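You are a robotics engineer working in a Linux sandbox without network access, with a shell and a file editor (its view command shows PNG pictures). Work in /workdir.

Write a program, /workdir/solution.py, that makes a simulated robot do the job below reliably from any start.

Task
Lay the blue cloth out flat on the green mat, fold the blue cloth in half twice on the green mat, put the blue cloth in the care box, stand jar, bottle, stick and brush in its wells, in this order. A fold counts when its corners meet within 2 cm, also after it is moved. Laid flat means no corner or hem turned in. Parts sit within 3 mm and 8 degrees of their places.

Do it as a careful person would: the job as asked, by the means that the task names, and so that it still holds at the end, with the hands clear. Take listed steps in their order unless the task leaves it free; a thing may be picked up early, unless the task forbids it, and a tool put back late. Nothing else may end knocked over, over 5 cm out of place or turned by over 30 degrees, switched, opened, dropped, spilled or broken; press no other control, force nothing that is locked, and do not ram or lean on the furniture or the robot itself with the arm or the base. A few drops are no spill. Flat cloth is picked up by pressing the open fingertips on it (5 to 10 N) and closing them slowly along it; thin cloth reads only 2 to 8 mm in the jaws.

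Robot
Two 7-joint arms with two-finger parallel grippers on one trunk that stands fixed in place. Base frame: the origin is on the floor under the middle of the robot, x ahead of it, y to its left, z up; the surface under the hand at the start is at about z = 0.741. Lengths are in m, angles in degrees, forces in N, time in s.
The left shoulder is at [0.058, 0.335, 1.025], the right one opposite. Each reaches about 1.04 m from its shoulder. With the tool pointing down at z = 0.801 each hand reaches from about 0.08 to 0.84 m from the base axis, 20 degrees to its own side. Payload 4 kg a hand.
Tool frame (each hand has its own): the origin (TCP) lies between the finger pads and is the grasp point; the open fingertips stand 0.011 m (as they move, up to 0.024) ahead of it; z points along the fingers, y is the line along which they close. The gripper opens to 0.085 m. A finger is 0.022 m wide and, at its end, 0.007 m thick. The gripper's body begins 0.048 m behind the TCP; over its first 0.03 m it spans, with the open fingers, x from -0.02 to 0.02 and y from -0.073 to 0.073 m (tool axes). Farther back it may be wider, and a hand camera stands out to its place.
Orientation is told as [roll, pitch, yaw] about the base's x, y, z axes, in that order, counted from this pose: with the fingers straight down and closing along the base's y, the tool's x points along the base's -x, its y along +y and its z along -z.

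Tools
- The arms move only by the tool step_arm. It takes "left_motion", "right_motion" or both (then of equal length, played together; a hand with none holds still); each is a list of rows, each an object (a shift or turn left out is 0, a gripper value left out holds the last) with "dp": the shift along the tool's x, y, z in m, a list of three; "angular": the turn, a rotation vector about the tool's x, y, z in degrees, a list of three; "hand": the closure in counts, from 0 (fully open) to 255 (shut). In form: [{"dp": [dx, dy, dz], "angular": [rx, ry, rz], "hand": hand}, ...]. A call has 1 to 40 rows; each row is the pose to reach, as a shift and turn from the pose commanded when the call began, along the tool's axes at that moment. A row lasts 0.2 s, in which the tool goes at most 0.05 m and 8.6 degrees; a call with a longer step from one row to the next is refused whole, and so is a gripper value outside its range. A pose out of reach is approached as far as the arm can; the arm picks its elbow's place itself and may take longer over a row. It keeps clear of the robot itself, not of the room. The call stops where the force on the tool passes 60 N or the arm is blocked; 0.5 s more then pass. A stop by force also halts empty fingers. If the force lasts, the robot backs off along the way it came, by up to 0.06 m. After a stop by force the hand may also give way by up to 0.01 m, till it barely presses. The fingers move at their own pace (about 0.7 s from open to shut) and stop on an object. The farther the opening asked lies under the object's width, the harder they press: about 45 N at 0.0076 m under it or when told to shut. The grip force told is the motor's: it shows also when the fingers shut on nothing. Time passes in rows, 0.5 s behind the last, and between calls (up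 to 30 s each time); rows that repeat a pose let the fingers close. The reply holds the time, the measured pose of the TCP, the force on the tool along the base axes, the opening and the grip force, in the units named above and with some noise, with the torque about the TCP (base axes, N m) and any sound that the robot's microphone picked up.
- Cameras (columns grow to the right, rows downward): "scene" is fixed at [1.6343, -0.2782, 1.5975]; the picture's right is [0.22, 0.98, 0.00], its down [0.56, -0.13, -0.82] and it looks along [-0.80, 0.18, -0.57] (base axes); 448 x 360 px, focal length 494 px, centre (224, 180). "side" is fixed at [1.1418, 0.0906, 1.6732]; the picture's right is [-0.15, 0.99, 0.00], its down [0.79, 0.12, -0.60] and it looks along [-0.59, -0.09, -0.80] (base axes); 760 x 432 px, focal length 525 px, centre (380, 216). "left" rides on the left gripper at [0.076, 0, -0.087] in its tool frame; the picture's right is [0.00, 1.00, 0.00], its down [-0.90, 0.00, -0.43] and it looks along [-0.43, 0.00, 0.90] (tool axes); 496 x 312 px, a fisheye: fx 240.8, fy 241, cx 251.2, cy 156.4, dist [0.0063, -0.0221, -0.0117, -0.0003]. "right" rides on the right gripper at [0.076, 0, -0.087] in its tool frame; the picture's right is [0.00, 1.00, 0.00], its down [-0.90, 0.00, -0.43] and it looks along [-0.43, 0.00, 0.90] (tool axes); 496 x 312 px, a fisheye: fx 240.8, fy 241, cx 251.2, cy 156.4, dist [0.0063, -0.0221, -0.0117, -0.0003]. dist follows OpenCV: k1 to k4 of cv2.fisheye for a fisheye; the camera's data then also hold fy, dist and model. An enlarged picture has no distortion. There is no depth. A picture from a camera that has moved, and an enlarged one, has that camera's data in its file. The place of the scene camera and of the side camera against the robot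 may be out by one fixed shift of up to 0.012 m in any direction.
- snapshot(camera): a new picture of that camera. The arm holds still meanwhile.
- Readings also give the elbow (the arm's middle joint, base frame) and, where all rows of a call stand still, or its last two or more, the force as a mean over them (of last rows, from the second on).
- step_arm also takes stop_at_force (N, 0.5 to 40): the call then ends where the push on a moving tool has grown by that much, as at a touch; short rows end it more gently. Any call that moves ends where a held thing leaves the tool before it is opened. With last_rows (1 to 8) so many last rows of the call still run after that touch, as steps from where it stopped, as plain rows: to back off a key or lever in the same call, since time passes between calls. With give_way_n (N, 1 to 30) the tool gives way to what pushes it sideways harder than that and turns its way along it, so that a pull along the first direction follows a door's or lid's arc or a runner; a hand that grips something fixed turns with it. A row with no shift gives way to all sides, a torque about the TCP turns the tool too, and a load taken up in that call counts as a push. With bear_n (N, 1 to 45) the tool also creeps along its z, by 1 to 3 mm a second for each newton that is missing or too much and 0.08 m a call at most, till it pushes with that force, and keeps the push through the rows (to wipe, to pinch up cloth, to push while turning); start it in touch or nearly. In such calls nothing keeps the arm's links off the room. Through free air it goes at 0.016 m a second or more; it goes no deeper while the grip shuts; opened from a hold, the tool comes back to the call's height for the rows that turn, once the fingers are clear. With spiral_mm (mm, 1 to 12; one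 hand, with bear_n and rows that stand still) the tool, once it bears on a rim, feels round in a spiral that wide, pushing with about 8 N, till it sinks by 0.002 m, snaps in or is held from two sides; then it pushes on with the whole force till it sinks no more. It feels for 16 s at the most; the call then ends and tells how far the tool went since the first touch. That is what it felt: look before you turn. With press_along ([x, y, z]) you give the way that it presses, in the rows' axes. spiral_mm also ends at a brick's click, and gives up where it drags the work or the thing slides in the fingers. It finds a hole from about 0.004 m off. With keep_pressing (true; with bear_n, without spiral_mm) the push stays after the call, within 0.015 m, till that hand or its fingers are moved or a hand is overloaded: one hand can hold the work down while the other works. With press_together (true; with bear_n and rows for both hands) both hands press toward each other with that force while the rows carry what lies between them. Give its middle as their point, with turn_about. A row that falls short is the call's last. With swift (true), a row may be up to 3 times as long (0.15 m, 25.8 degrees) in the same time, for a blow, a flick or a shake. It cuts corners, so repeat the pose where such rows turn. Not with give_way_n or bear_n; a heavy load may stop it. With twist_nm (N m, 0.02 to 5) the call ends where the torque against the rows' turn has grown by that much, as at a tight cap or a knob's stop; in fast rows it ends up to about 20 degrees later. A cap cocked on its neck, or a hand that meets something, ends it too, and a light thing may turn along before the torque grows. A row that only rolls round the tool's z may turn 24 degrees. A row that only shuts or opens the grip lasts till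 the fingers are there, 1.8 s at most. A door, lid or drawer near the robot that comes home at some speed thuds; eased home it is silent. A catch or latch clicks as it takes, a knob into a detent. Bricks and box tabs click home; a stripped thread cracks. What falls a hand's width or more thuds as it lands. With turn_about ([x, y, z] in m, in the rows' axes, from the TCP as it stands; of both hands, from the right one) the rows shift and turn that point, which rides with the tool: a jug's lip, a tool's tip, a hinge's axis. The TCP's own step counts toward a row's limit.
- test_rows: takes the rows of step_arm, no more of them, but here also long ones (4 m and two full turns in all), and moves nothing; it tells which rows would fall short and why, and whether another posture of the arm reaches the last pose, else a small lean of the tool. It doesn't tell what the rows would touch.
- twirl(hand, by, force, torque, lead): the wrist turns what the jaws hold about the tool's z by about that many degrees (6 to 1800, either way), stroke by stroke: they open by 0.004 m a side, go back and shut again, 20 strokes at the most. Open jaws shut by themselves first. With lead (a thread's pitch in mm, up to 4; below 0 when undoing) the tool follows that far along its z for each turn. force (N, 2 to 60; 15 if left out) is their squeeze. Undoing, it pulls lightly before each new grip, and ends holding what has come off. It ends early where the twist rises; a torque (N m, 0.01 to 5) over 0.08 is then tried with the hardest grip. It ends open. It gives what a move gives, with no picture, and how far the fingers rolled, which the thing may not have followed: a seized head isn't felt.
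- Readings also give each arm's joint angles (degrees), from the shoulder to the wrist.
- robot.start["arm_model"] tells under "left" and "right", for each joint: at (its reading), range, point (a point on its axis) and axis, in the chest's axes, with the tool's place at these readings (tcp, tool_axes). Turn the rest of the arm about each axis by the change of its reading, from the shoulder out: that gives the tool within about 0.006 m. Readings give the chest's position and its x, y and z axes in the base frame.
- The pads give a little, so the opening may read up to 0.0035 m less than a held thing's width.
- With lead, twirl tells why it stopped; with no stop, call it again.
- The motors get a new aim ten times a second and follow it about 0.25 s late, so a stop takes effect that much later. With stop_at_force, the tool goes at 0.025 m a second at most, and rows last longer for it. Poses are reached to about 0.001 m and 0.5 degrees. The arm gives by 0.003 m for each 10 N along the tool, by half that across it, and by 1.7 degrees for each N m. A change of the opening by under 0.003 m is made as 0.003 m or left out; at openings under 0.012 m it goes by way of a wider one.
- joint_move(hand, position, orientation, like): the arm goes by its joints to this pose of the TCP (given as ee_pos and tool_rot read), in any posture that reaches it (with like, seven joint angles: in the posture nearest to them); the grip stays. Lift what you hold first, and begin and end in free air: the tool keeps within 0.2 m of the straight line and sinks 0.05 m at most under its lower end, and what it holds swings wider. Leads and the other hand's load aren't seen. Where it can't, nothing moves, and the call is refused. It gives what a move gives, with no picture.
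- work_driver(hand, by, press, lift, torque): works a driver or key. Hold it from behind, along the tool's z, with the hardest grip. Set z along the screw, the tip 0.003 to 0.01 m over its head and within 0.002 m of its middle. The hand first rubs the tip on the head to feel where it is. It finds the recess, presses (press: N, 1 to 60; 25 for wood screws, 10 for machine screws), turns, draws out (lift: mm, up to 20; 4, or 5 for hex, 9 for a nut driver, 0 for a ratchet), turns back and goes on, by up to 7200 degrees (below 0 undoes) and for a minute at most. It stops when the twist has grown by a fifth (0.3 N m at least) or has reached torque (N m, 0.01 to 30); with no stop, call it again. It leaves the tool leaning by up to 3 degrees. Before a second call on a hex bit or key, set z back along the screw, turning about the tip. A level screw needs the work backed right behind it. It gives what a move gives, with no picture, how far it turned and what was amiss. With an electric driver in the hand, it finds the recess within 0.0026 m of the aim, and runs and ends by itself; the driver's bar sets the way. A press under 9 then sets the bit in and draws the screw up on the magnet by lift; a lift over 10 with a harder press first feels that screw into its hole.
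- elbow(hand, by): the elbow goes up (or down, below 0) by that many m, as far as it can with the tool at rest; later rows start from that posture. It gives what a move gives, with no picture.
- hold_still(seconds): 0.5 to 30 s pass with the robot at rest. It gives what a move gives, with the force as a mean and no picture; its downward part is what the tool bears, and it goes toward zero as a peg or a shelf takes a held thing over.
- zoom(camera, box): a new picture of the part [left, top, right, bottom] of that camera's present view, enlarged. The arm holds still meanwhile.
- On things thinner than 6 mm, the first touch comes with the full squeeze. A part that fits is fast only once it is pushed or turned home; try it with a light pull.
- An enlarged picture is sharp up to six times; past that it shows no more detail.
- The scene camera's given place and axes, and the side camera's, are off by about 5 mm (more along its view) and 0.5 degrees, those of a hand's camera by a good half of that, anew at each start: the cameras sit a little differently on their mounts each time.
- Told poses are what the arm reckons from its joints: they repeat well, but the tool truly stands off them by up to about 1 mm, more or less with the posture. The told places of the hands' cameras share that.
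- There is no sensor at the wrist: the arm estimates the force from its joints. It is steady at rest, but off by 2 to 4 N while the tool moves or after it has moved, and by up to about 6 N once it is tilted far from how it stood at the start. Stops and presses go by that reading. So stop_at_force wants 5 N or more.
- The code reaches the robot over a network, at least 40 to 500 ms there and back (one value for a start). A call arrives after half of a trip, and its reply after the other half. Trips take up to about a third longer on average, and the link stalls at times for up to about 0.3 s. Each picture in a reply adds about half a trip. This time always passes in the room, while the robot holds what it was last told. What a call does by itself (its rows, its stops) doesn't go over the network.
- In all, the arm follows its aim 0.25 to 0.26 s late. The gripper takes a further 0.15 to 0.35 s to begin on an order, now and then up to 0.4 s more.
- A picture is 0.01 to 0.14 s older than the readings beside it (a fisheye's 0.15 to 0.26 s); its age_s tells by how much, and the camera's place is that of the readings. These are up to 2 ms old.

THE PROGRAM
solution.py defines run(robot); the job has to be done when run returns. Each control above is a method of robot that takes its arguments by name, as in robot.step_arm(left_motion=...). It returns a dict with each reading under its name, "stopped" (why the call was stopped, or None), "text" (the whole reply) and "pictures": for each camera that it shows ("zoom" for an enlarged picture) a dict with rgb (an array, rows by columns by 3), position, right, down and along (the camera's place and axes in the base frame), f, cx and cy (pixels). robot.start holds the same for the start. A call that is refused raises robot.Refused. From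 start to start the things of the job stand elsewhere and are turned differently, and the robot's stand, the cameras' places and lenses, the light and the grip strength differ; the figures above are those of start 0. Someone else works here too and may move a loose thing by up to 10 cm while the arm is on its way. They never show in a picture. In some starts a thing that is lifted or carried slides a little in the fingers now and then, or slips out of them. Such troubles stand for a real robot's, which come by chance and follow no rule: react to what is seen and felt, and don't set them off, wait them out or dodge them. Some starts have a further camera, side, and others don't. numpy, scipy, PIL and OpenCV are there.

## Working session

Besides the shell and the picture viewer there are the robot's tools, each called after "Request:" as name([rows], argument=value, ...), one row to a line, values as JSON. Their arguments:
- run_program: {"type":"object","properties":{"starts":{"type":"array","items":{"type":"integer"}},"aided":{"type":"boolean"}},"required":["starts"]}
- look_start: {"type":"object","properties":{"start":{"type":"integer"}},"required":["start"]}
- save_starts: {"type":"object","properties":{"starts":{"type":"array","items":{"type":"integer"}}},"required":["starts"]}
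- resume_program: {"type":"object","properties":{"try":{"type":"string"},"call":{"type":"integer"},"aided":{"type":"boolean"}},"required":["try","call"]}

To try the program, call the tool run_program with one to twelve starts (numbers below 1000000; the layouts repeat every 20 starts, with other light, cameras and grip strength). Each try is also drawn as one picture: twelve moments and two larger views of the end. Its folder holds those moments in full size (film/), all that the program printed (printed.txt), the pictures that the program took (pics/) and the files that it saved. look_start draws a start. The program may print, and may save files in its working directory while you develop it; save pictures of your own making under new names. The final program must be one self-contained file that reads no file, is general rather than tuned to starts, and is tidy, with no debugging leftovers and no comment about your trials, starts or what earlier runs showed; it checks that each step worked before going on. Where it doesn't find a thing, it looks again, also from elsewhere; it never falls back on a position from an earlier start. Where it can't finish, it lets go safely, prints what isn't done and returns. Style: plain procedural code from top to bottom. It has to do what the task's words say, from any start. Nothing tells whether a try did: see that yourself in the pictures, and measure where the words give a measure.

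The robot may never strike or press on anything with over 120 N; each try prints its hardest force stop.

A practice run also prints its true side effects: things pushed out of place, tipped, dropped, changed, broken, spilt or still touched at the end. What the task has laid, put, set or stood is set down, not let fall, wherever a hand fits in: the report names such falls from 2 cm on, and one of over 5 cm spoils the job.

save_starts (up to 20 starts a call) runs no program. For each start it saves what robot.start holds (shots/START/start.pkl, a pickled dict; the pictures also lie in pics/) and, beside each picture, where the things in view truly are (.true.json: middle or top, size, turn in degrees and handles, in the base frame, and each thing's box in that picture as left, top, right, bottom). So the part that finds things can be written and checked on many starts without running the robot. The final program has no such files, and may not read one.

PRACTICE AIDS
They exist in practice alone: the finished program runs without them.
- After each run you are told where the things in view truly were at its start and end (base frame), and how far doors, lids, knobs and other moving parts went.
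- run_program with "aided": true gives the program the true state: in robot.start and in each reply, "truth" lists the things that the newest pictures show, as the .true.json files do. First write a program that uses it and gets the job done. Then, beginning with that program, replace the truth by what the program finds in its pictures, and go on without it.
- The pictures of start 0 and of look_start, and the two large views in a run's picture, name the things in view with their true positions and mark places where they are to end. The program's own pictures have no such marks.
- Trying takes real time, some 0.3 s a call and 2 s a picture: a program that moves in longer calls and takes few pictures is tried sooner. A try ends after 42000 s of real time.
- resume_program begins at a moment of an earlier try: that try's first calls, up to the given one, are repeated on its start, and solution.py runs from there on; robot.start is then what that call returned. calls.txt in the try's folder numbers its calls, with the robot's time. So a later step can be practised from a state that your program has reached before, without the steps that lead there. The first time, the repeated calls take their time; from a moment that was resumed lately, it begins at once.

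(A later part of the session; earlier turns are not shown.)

View /workdir/tmp/t.png

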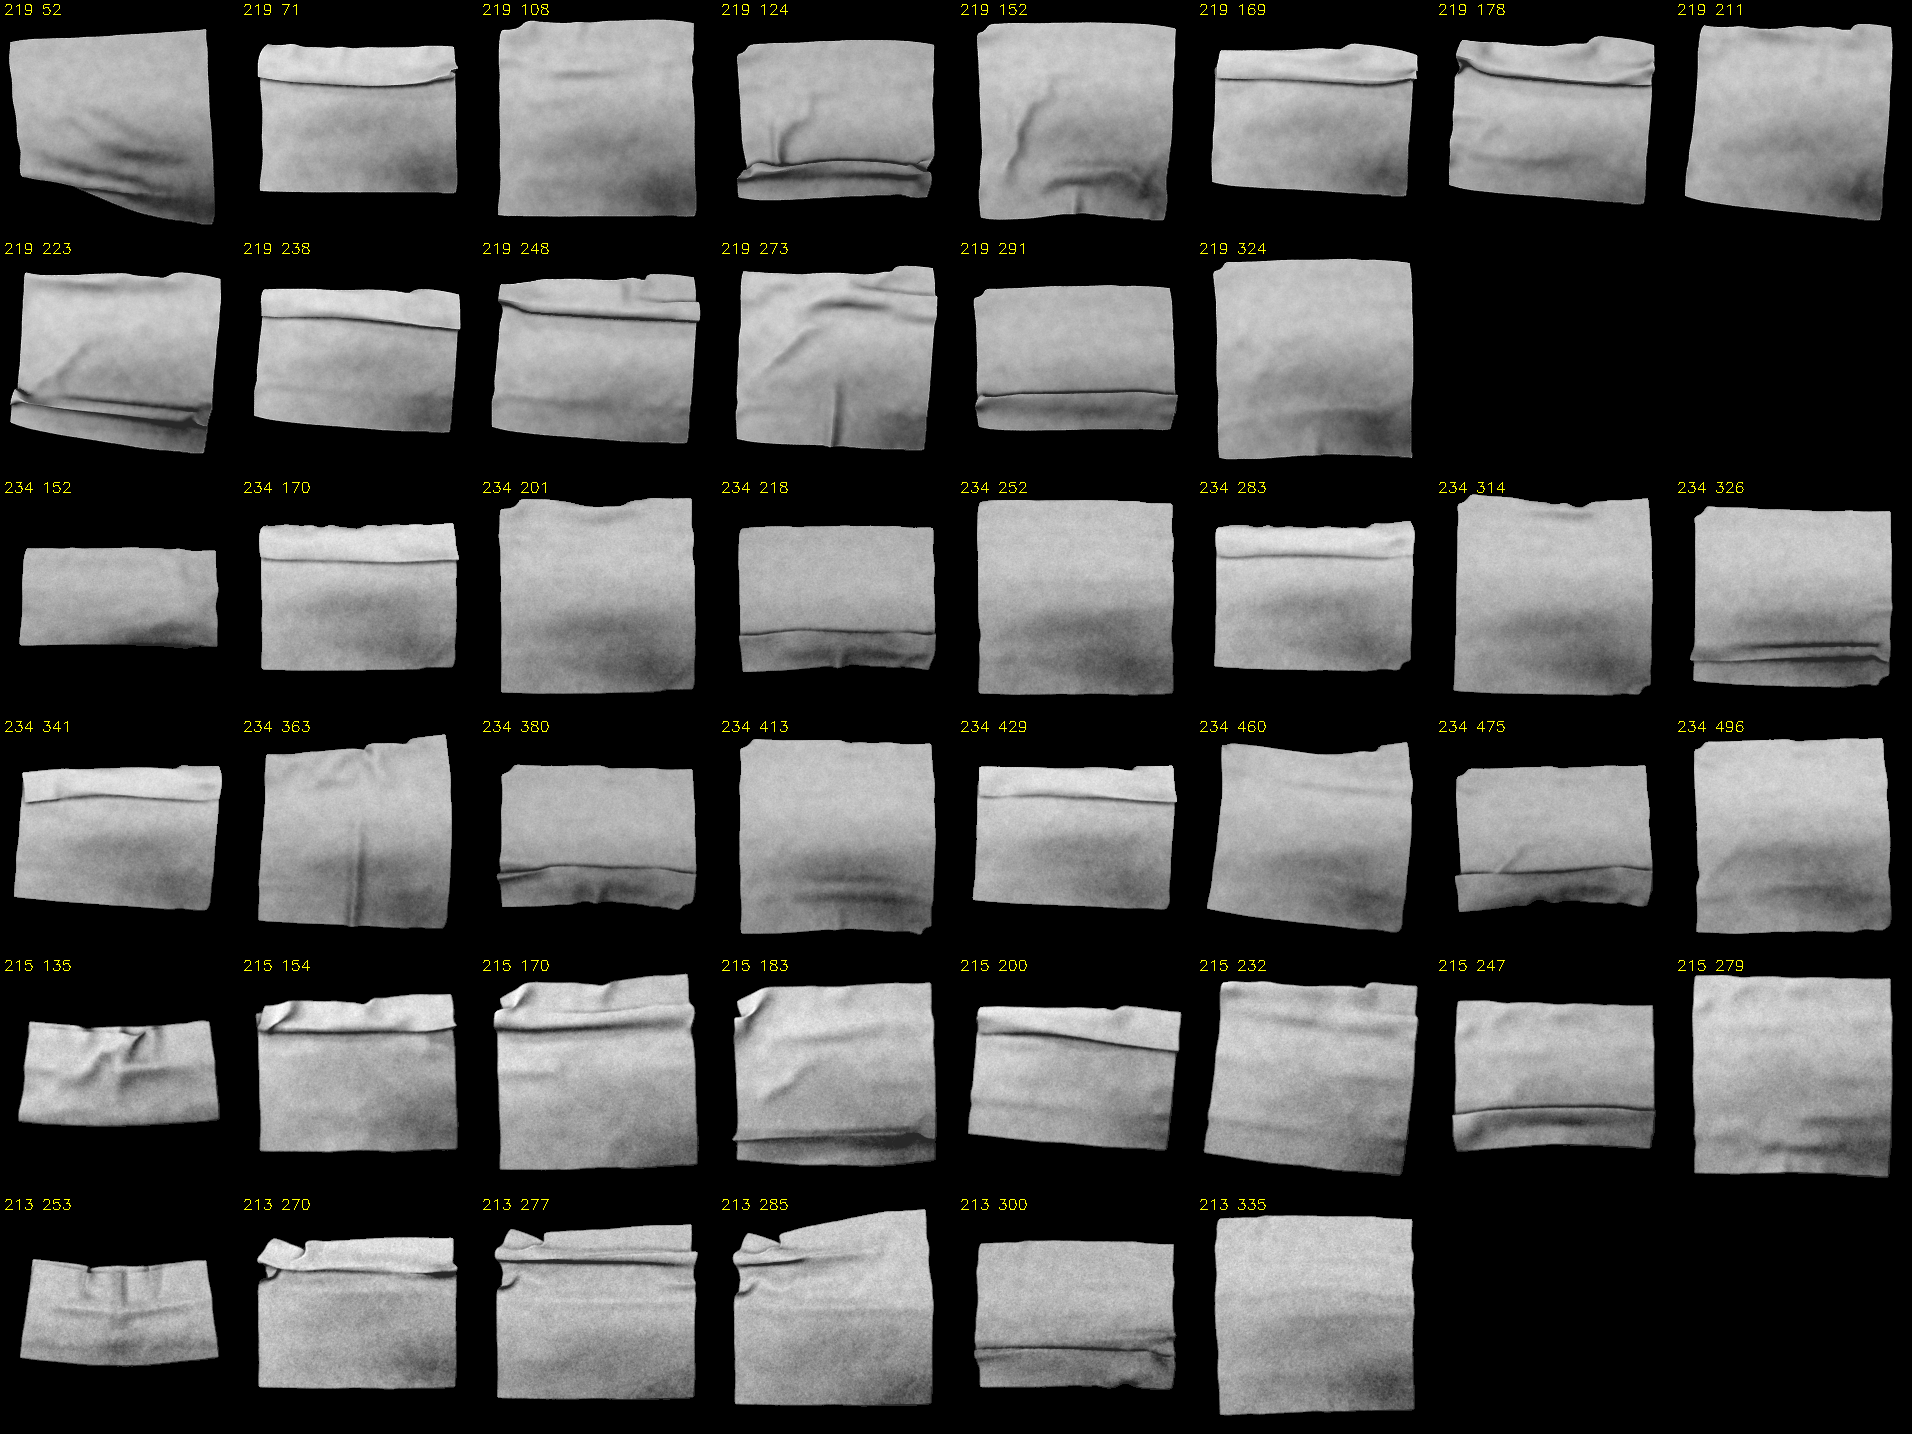

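```bash
cd /workdir && wc -l src/*.py && cat src/a_base.py src/c_outline.py
```

```text
  391 src/a_base.py
   93 src/b_survey.py
  168 src/c_outline.py
  209 src/d_handle.py
  177 src/e_spread.py
  250 src/f_fold.py
  164 src/g_discs.py
   91 src/h_box.py
  285 src/i_things.py
  118 src/j_run.py
 1946 total
"""Spread a cloth on the mat, fold it twice, put it in the care box and stand four things in the box's wells.

A pose is [x, y, z, heading, lean x, lean y]: the place of the shut fingertips, the direction in which the
hand's camera stands out, and the way the fingers point off the vertical, in degrees.
"""
import cv2
import numpy as np
from scipy import ndimage
from scipy.optimize import least_squares
from scipy.spatial.transform import Rotation

LEFT, RIGHT = 'left', 'right'
HANDS = (LEFT, RIGHT)
SIGN = {LEFT: 1, RIGHT: -1}
DOWN = np.diag([-1.0, 1.0, -1.0])
FULL = 0.085                                # widest opening
TIP = 0.024                                 # shut fingertips ahead of the TCP
WRIST = 0.334                               # wrist behind the fingertips
NEAREST, FARTHEST = 0.31, 0.712             # wrist from the shoulder
UPPER_ARM, FOREARM = 0.42, 0.314
EASY = [0, 25, 0, 85, 0, 80, 0]             # joint angles far from all their ends
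CAMERA = np.array([0.076, 0.0, -0.087])     # hand camera in the tool frame
SIGHT = np.array([-0.233, 0.0, 0.972])      # middle of the part of its view that the fingers leave free
BULK = np.array([[0, 0, 0.005, 0.03], [0, 0.04, -0.05, 0.035], [0, -0.04, -0.05, 0.035], [*CAMERA, 0.035],
                 [0, 0, -0.12, 0.05], [0, 0, -0.2, 0.06], [0, 0, -0.31, 0.09]])     # balls that hold a hand
PATIENCE = 1500                             # seconds after which the cloth is given up

state = {}


class Trouble(Exception):
    """The job cannot go on."""


# ---------------------------------------------------------------- geometry

def unit(degrees):
    return np.array([np.cos(np.radians(degrees)), np.sin(np.radians(degrees))])


def angle(v):
    return np.degrees(np.arctan2(v[1], v[0]))


def wrap(degrees):
    return (degrees + 180) % 360 - 180


def norm(v):
    return np.linalg.norm(v, axis=-1)


def along(v):
    return v / max(norm(v), 1e-9)


def square_to(v):
    """The vector turned left by a right angle."""
    return np.array([-v[1], v[0]])


def above(xy, height=0.0):
    return np.array([xy[0], xy[1], state['table'] + height])


def shifted(q, *delta):
    return q + np.r_[delta, np.zeros(6 - len(delta))]


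def tilt(lean):
    return Rotation.from_rotvec([lean[1], -lean[0], 0], degrees=True).as_matrix()


def frame(q):
    return tilt(q[4:]) @ Rotation.from_euler('z', q[3] + 180, degrees=True).as_matrix() @ DOWN


def backed(q, distance):
    return shifted(q, *(-distance * frame(q)[:, 2]))


def other_than(hand):
    return LEFT if hand == RIGHT else RIGHT


def nearer_hand(place):
    return LEFT if place[1] > 0.08 else RIGHT


def shoulder(hand):
    return state['chest'] + [0.058, 0.335 * SIGN[hand], 0]


def bearing(hand, p):
    return angle(np.asarray(p)[:2] - shoulder(hand)[:2])


def stretch(hand, q):
    return norm(backed(q, WRIST)[:3] - shoulder(hand))


def make_pose(hand, tip, heading, lean=(0, 0)):
    """The pose, with its heading counted the way the wrist can turn."""
    out = bearing(hand, tip)
    return np.array([*tip, out + wrap(heading - out), *lean], float)


def reaching(hand, tip, heading, lean=(0, 0)):
    """The pose, leaning toward or away from the shoulder as far as the arm's reach asks."""
    q = make_pose(hand, tip, heading, lean)
    out = unit(bearing(hand, tip))
    for _ in range(70):
        if within_reach(hand, q):
            break
        q[4:] += out if stretch(hand, q) >= FARTHEST else -out
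    return q


def raised(hand, q, height):
    return np.r_[q[:2], q[2] + height, q[3], reaching(hand, q[:3] + [0, 0, height], q[3], q[4:])[4:]]


def within_reach(hand, q):
    """Whether the arm reaches the pose with its elbow well ahead of the shoulder."""
    wrist = backed(q, WRIST)[:3] - shoulder(hand)
    far = norm(wrist)
    return NEAREST < far < FARTHEST and np.radians(10) < np.arccos(wrist[2] / far) - np.arccos(
        (UPPER_ARM ** 2 + far ** 2 - FOREARM ** 2) / (2 * UPPER_ARM * far))


def apart(poses):
    """Whether both hands can be at these poses at once."""
    if any(q is None for q in poses.values()):
        return False
    left, right = (backed(poses[hand], TIP)[:3] + BULK[:, :3] @ frame(poses[hand]).T for hand in HANDS)
    gaps = norm(left[:, None] - right) - BULK[:, 3] - BULK[:, 3:]
    return gaps.min() > 0.02 and abs(wrap(angle(left[0] - right[0]) - 90)) < 108


# ---------------------------------------------------------------- motion

def call(name, **arguments):
    reply = getattr(state['robot'], name)(**arguments)
    if 'left_ee_pos' in reply:
        state['now'] = reply
    return reply


def reading(hand, name):
    return state['now'][f'{hand}_{name}']


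def tool(hand):
    axes = Rotation.from_euler('xyz', reading(hand, 'tool_rot'), degrees=True).as_matrix() @ DOWN
    return np.array(reading(hand, 'ee_pos'), float), axes


def pose(hand):
    tcp, axes = tool(hand)
    z = axes[:, 2]
    lean = along(z[:2]) * np.degrees(np.arctan2(norm(z[:2]), -z[2]))
    rough = bearing(hand, tcp) - SIGN[hand] * (8 + reading(hand, 'joint angles')[6])
    heading = rough + wrap(angle(tilt(lean).T @ axes[:, 0]) - rough)
    return np.array([*(tcp + TIP * z), heading, *lean])


def counts(width):
    return int(np.clip(round(255 * (1 - width / FULL)), 0, 255))


def tips_ahead(width):
    """How far the fingertips stand ahead of the TCP at this opening."""
    return np.interp(width, [0, 0.03, 0.05, 0.07, FULL], [TIP, 0.0232, 0.0208, 0.0163, 0.011])


def step(paths, widths=None, **options):
    """One call of step_arm; paths and widths give each hand's poses and openings row by row."""
    for hand, path in paths.items():
        tcp, axes = tool(hand)
        rows = []
        for i, q in enumerate(path):
            turn = Rotation.from_matrix(axes.T @ frame(q)).as_rotvec(degrees=True)
            rows.append({'dp': (axes.T @ (backed(q, TIP)[:3] - tcp)).tolist(), 'angular': turn.tolist()})
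            if widths and hand in widths:
                rows[-1]['hand'] = counts(widths[hand][i])
        options[hand + '_motion'] = rows
    return call('step_arm', **options)


def move(ways, speed=0.22, spin=40, grip=None, settle=0, **options):
    """Take the hands through their lists of poses together; tells whether they got to the end."""
    ways = {hand: np.vstack([pose(hand), *way]) for hand, way in ways.items()}
    legs = [np.diff(way, axis=0) for way in ways.values()]
    times = np.max([np.maximum(norm(leg[:, :3]) / speed, norm(leg[:, 3:]) / spin) for leg in legs], axis=0)
    marks = np.r_[0, np.cumsum(np.maximum(times, 1e-3))]
    count = int(np.ceil(marks[-1] / 0.2)) + 1
    pace = np.ones(count)
    pace[[0, -1]] = 0.5
    clock = np.r_[np.cumsum(pace) / pace.sum(), np.ones(settle)] * marks[-1]
    paths = {hand: np.array([np.interp(clock, marks, column) for column in way.T]).T for hand, way in ways.items()}
    if speed > 0.22 or spin > 40:
        options['swift'] = True
    for done in range(0, len(clock), 40):
        part = {hand: path[done:done + 40] for hand, path in paths.items()}
        reply = step(part, {hand: [width] * 40 for hand, width in (grip or {}).items()}, **options)
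        peek(reply)
        if reply['stopped'] and 'left the tool' in reply['stopped']:
            gaps = sum(norm((path - pose(hand)) * [1, 1, 1, 0.004, 0.004, 0.004]) for hand, path in part.items())
            rest = {hand: path[min(done + np.argmin(gaps) + 1, len(path) - 1):] for hand, path in paths.items()}
            return move(rest, speed, spin, grip, **options)
        if reply['stopped'] or any('out of reach' in key for key in reply):
            return False
    return True


def go(hand, *way, grip=None, **options):
    return move({hand: way}, grip=None if grip is None else {hand: grip}, **options)


def swivel(hand):
    """How far the elbow has swung outward from its highest place."""
    line = along(backed(pose(hand), WRIST)[:3] - shoulder(hand))
    side, elbow = along(np.cross([0, 0, 1], line)), reading(hand, 'elbow') - shoulder(hand)
    return SIGN[hand] * angle([elbow @ np.cross(line, side), elbow @ side])


def raise_elbows(hands):
    """Turning a hand swings its elbow; keep both clear of each other, and the right one of the wall."""
    for hand in 2 * list(hands):
        if not -40 < swivel(hand) < (16 if hand == RIGHT else 40):
            call('elbow', hand=hand, by=0.3)


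def unwind(hand):
    """Bring an arm that is stuck to its rest pose by way of its joints."""
    lift([hand], 0.08)
    tcp = backed(rest_pose(hand), TIP)[:3]
    peek('say', 'unwind', hand, reading(hand, 'joint angles'))
    try:
        call('joint_move', hand=hand, position=tcp.tolist(), orientation=[0, 0, 180], like=EASY)
    except state['robot'].Refused:
        go(hand, raised(hand, shifted(pose(hand), 0, 0.1 * SIGN[hand]), 0.05))


def travel(goals, grip=None, settle=0, height=0.16):
    """Brisk move of empty hands through free air, at least so high above the table on the way."""
    if RIGHT in goals and goals[RIGHT][1] < state['mat'][1] - 0.22 and goals[RIGHT][3] > pose(RIGHT)[3] + 35:
        travel({**goals, RIGHT: reaching(RIGHT, above(state['mat'] - 0.12, 0.18), goals[RIGHT][3])}, grip)
    for attempt in range(2):
        for hand in goals:
            if attempt or abs(reading(hand, 'joint angles')[0]) > 130:
                unwind(hand)
        raise_elbows(goals)
        ways = {}
        for hand, goal in goals.items():
            start = pose(hand)
            far = norm(goal[:2] - start[:2]) > 0.03 or abs(goal[3] - start[3]) > 15
            lifts = [max(0, state['table'] + height - q[2]) if far else 0 for q in (start, goal)]
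            ways[hand] = [raised(hand, start, lifts[0]), raised(hand, goal, lifts[1]), goal]
        if move(ways, speed=0.33, spin=80, grip=grip, settle=settle):
            return True
    return False


def lift(hands, height, speed=0.12, **options):
    return move({hand: [raised(hand, pose(hand), height)] for hand in hands}, speed=speed, **options)


def set_grip(hands, width):
    step({hand: [pose(hand)] for hand in hands}, {hand: [width] for hand in hands})


def rest_pose(hand):
    """Beside the work and above everything on the table."""
    if hand == LEFT:
        return reaching(LEFT, above([0.48, 0.42], 0.26), 0)
    return reaching(RIGHT, above([0.48, state['mat'][1] - 0.38], 0.26), np.clip(pose(RIGHT)[3], -90, 0))


def holding(hand):
    """Whether the fingers are shut on cloth."""
    return 0.0009 < reading(hand, 'grip_width') < 0.012


# ---------------------------------------------------------------- cameras

def project(pic, points):
    d = np.asarray(points, float) - pic['position']
    x, y, z = d @ pic['right'], d @ pic['down'], d @ pic['along']
    if pic.get('model') == 'fisheye':
        r = np.hypot(x, y) + 1e-12
        theta = np.arctan2(r, z)
        scale = np.where(theta < 1.2, theta * np.polyval([*pic['dist'][::-1], 1], theta ** 2), 1e3) / r
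    else:
        scale = 1 / np.maximum(z, 1e-4)
    return np.stack([pic['cx'] + pic['f'] * x * scale, pic['cy'] + pic.get('fy', pic['f']) * y * scale], -1)


def colours(pic, points):
    """The colours in which a two-dimensional array of points shows; black outside the picture."""
    uv = project(pic, points).astype(np.float32)
    return cv2.remap(pic['rgb'], uv[..., 0], uv[..., 1], cv2.INTER_LINEAR).astype(np.float32)


def grid(centre, half, pitch):
    """Square array of places round a centre; rows run along x and columns along y."""
    ticks = np.arange(-round(half / pitch), round(half / pitch) + 1) * pitch
    return np.stack(np.meshgrid(centre[0] + ticks, centre[1] + ticks, indexing='ij'), -1)


def plan(pic, places, height=0.0):
    """The picture as it falls on the level plane so high above the table."""
    return colours(pic, np.dstack([places, np.full(places.shape[:2], state['table'] + height)]))


def corrected(pic, error):
    """A hand camera's picture with the error of its mount (shift and turn, in tool axes) taken out."""
    axes = pic['axes']
    turn = Rotation.from_rotvec(axes @ error[3:]).as_matrix()
    return {**pic, 'position': pic['position'] + axes @ error[:3],
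            **{name: turn @ pic[name] for name in ('right', 'down', 'along')}}


def without_fingers(pic, tcp, width):
    """The picture with the hand's own fingers blacked out."""
    rgb, end = pic['rgb'].copy(), tips_ahead(width) + 0.001
    for side in (-1, 1):
        points = [[x * half, side * y, z] for x in (-1, 1) for half, y, z in (
            (0.012, width / 2 - 0.001, end), (0.012, width / 2 + 0.009, end), (0.015, width / 2 + 0.022, end - 0.04),
            (0.02, width / 4, -0.06), (0.02, 0.075, -0.06))]
        corners = project(pic, tcp + points @ pic['axes'].T)
        cv2.fillConvexPoly(rgb, cv2.convexHull(corners.astype(np.int32)), (0, 0, 0))
    return {**pic, 'rgb': rgb}


def hand_picture(hand, pic):
    """A hand camera's picture with its colours balanced, overexposed blue restored and its place corrected."""
    tcp, axes = tool(hand)
    rgb = (pic['rgb'] * state['balance'][hand]).astype(np.float32)
    clipped = (pic['rgb'][..., 2] > 245) & (pic['rgb'][..., 0] < 240)
    rgb[clipped, 2] = np.maximum(rgb[clipped, 2], 1.25 * rgb[clipped, 1])
    pic = corrected({**pic, 'axes': axes, 'rgb': rgb}, state['mount'][hand])
    return without_fingers(pic, tcp, reading(hand, 'grip_width'))


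def snapshot(camera):
    pic = call('snapshot', camera=camera)['pictures'][camera]
    return hand_picture(camera, pic) if camera in HANDS else pic


def close_up(hand, target, radius):
    """Enlarged picture from a hand's camera of the ball round the target."""
    tcp, axes = tool(hand)
    lens = {**state['lens'][hand], 'position': tcp + axes @ CAMERA, 'right': axes @ [0, 1, 0],
            'down': axes @ [-0.902, 0, -0.431], 'along': axes @ [-0.431, 0, 0.902]}
    rows, columns = lens['rgb'].shape[:2]
    half = min(lens['f'] * np.arctan(radius / norm(target - lens['position'])), rows / 2)
    u, v = np.clip(project(lens, target), half, [columns - half, rows - half])
    box = [int(u - half), int(v - half), int(u + half), int(v + half)]
    return hand_picture(hand, call('zoom', camera=hand, box=box)['pictures']['zoom'])


def look_pose(hand, target, distance, heading=None, slant=(0, 0)):
    """Pose from which the hand's camera looks down on the target, at no more slant than asked or needed."""
    out = bearing(hand, target)
    heading = out if heading is None else heading
    q = make_pose(hand, target, heading, 13.5 * unit(heading) + slant)
    for _ in range(50):
        q[:3] = target - frame(q) @ (CAMERA + SIGHT * distance - [0, 0, TIP])
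        if within_reach(hand, q):
            break
        q[4:] += unit(out) if stretch(hand, q) >= FARTHEST else -unit(out)
    return q


def green(rgb):
    r, g, b = np.moveaxis(rgb + 1, -1, 0)
    return (g > 1.15 * r) & (g > 1.06 * b) & (g > 25)


def blue(rgb):
    r, g, b = np.moveaxis(cv2.GaussianBlur(rgb, (0, 0), 0.8) + 1, -1, 0)
    return (b > 1.25 * r) & (b > 1.03 * g) & (b > 45)


def largest(mask):
    labels, count = ndimage.label(ndimage.binary_opening(mask, iterations=2))
    if count == 0:
        return labels > 0
    return ndimage.binary_fill_holes(labels == 1 + np.argmax(np.bincount(labels.ravel())[1:]))


# ---------------------------------------------------------------- seeing the cloth

PITCH = 0.0015          # of the cloth's plan views
SPACING = 0.004         # of the points on its outline
HEM = 0.31              # rough length of a hem


def cloth_in(pic, centre, half=0.36):
    """The cloth's middle, area and outline (counterclockwise) in a picture, and whether all of it shows."""
    places = grid(centre, half, PITCH)
    view = plan(pic, places)
    mask = largest(blue(view))
    if mask.sum() * PITCH ** 2 < 0.004:
        return None
    border = max(cv2.findContours(mask.astype(np.uint8), cv2.RETR_EXTERNAL, cv2.CHAIN_APPROX_NONE)[0], key=len)[:, 0]
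    line = ndimage.gaussian_filter1d(places[border[:, 1], border[:, 0]], 1.2, axis=0, mode='wrap')
    if np.sum(line[:, 0] * np.roll(line[:, 1], -1) - line[:, 1] * np.roll(line[:, 0], -1)) < 0:
        line = line[::-1]
    line = np.vstack([line, line[:1]])
    arc = np.r_[0, np.cumsum(norm(np.diff(line, axis=0)))]
    marks = np.linspace(0, arc[-1], int(arc[-1] / SPACING), endpoint=False)
    seen = ndimage.binary_erosion(view.sum(-1) > 0, iterations=4)
    return {'middle': places[mask].mean(0), 'area': mask.sum() * PITCH ** 2, 'whole': not (mask & ~seen).any(),
            'outline': np.stack([np.interp(marks, arc, line[:, k]) for k in (0, 1)], 1), 'pic': pic,
            'depth': ndimage.distance_transform_edt(mask) * PITCH, 'origin': places[0, 0]}


def inside(cloth, points):
    """How far these points lie inside the cloth's outline."""
    cells = (np.asarray(points) - cloth['origin']) / PITCH
    return ndimage.map_coordinates(cloth['depth'], np.moveaxis(cells, -1, 0), order=1)


def turning(outline, reach):
    """The angle by which the outline turns left at each point, judged from so many points on either side."""
    return wrap(angle((np.roll(outline, -reach, 0) - outline).T) - angle((outline - np.roll(outline, reach, 0)).T))


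def sharpest(turn, least):
    """The points at which an outline turns most, and by at least so much."""
    return np.nonzero((turn > least) & (turn == ndimage.maximum_filter1d(turn, 11, mode='wrap')))[0]


def hems(cloth):
    """Stretches of the outline that may be a hem between two corners, the likeliest first."""
    outline = cloth['outline']
    count = len(outline)
    turn = turning(outline, 5)
    inward = unit(angle((np.roll(outline, -5, 0) - np.roll(outline, 5, 0)).T) + 90).T
    thin = inside(cloth, outline + 0.05 * inward) < 0.03
    notches = sharpest(-turn, 15)
    corners = {i: min(turn[i], 85, 190 - turn[i]) / 85 for i in sharpest(turn, 35)}
    starts = {**{(i + 4) % count: 0.4 for i in notches}, **corners}
    ends = {**{(i - 4) % count: 0.4 for i in notches}, **corners}
    found = []
    for i, first in starts.items():
        for j, last in ends.items():
            between = np.arange(i, i + (j - i) % count + 1) % count
            length = len(between) * SPACING
            if 0.12 < length < 0.46 and norm(outline[i] - outline[j]) > 0.1:
                bends = turn[between[7:-7]]
                flaws = max(bends.max() - 30, 0) / 130 + max(-bends.min() - 12, 0) / 45 + 2 * thin[between[7:-7]].mean()
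                misfit = max((HEM - 0.02 - length) / 0.12, (length - HEM - 0.02) / 0.05, 0)
                found.append((first + last - flaws - misfit + 3 * min(length - HEM, 0), outline[between]))
    return sorted(found, key=lambda hem: -hem[0])


def quadrangle(cloth):
    """Corners (counterclockwise) of the four straight lines that fit the outline."""
    outline = cloth['outline']
    middle, sides, turn = cv2.minAreaRect(outline.astype(np.float32))
    lines = []
    for k in range(4):
        out = unit(turn + 90 * k)
        u, v = (outline - middle) @ square_to(out), (outline - middle) @ out
        part = np.abs(u) / sides[1 - k % 2] < 0.87 * v / sides[k % 2]
        if part.sum() < 5:
            part = v > np.median(v)
        weights = np.ones(part.sum())
        for _ in range(6):
            fit = np.polyfit(u[part], v[part], 1, w=weights)
            weights = 1 / np.hypot(v[part] - np.polyval(fit, u[part]), 0.002)
        normal = out - fit[0] * square_to(out)
        lines.append([*normal, fit[1] + normal @ middle])
    lines = np.array(lines)
    return np.array([np.linalg.solve(lines[[k - 1, k], :2], lines[[k - 1, k], 2]) for k in range(4)])


def missing(cloth):
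    """How far the cloth stays from each corner of its quadrangle."""
    return norm(quadrangle(cloth)[:, None] - cloth['outline']).min(1)


def threads(cloth):
    """Lines across the cloth along its weave: how much shorter each is than on a flat square, and its two ends."""
    corners, share = quadrangle(cloth), np.linspace(0, 1, 9)[:, None, None]
    ends = np.vstack([corners[[0, 3]] * (1 - share) + corners[[1, 2]] * share,
                      corners[[0, 1]] * (1 - share) + corners[[3, 2]] * share])
    ends = cloth['outline'][np.argmin(norm(ends[:, :, None] - cloth['outline']), -1)]
    lengths = norm(ends[:, 0] - ends[:, 1])
    return np.clip(np.percentile(lengths, 80), HEM, 1.05 * HEM) - lengths, ends


def lies_flat(cloth, tolerance):
    """Whether the cloth lies on the mat as a full square, with no corner or hem turned in."""
    return (cloth['area'] > 0.98 * HEM ** 2 and threads(cloth)[0].max() < tolerance
            and missing(cloth).max() < 0.0105 + 0.0003 * state['hangs']
            and np.abs(cloth['outline'] - state['mat']).max() < state['mat size'])


def roughness(cloth, hem):
    """How sharply the shading changes on the band behind this hem."""
    band = hem[5:-5, None] + np.arange(0.012, 0.075, 0.002)[:, None] * square_to(along(hem[-1] - hem[0]))
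    shade = ndimage.gaussian_filter(np.log(plan(cloth['pic'], band).sum(-1) + 10), 1)
    return np.percentile(np.hypot(*np.gradient(shade)) * (inside(cloth, band) > 0.008), 95)


def damage(cloth, hem):
    """How far the corners at this hem's ends are out of true, once the cloth lies nearly open."""
    if cloth['area'] < 0.8 * HEM ** 2:
        return 0
    corners = quadrangle(cloth)
    faults = missing(cloth) + 0.001 * np.abs(turning(corners, 1) - 90)
    return sum(faults[np.argmin(norm(corners - end))] for end in hem[[0, -1]])


def look_at_cloth(hand=None, radius=0.25):
    """Look down on the cloth, from wherever it takes to see all of it. With a hand given, the other stays put."""
    best = None
    for attempt in range(4):
        centre = state['cloth']
        eye = hand or nearer_hand(centre)
        view = look_pose(eye, above(centre), min(radius * 1.9 + 0.03 * attempt, 0.52))
        goals = {eye: view} if hand else {**{other: rest_pose(other) for other in HANDS}, eye: view}
        travel(goals, grip={other: FULL for other in goals}, settle=1)
        cloth = cloth_in(close_up(eye, above(centre), radius * (1 + 0.15 * attempt)), centre)
        if cloth and cloth['whole'] and norm(cloth['outline'] - centre).max() < 1.25 * radius * (1 + 0.15 * attempt):
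            state['cloth'] = cloth['middle']
            return cloth
        best = cloth or best
        cloth = cloth_in(snapshot(eye), centre, 0.6) or cloth_in(snapshot('scene'), state['mat'], 0.6)
        if cloth:
            state['cloth'] = cloth['middle']
    if best is None:
        raise Trouble('the cloth was not found')
    return best


def find_cloth():
    """Take down roughly where the cloth lies, looking round the table if the fixed camera does not show it."""
    cloth = cloth_in(snapshot('scene'), state['mat'], 0.6)
    for attempt in range(12):
        if cloth:
            state['cloth'] = cloth['middle']
            return
        cloth = cloth_in(*look_round(state['mat'], attempt))
    raise Trouble('the cloth was not found')


def pleat_on(cloth, tip, out):
    """How far behind this point of a hem the picture shows the inner edge of a pleat."""
    depths = np.arange(0.008, 0.13, 0.001)
    strip = tip - depths[:, None, None] * out + np.linspace(-0.02, 0.02, 21)[:, None] * square_to(out)
    shade = np.where(inside(cloth, strip) > 0.004, np.log(plan(cloth['pic'], strip).sum(-1) + 10), np.nan)
    steps = np.nan_to_num(np.diff(shade, axis=0)).mean(1)
    edges = np.abs(ndimage.gaussian_filter1d(steps, 2))
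    return depths[np.nonzero(edges >= 0.6 * edges.max())[0][-1]]
```

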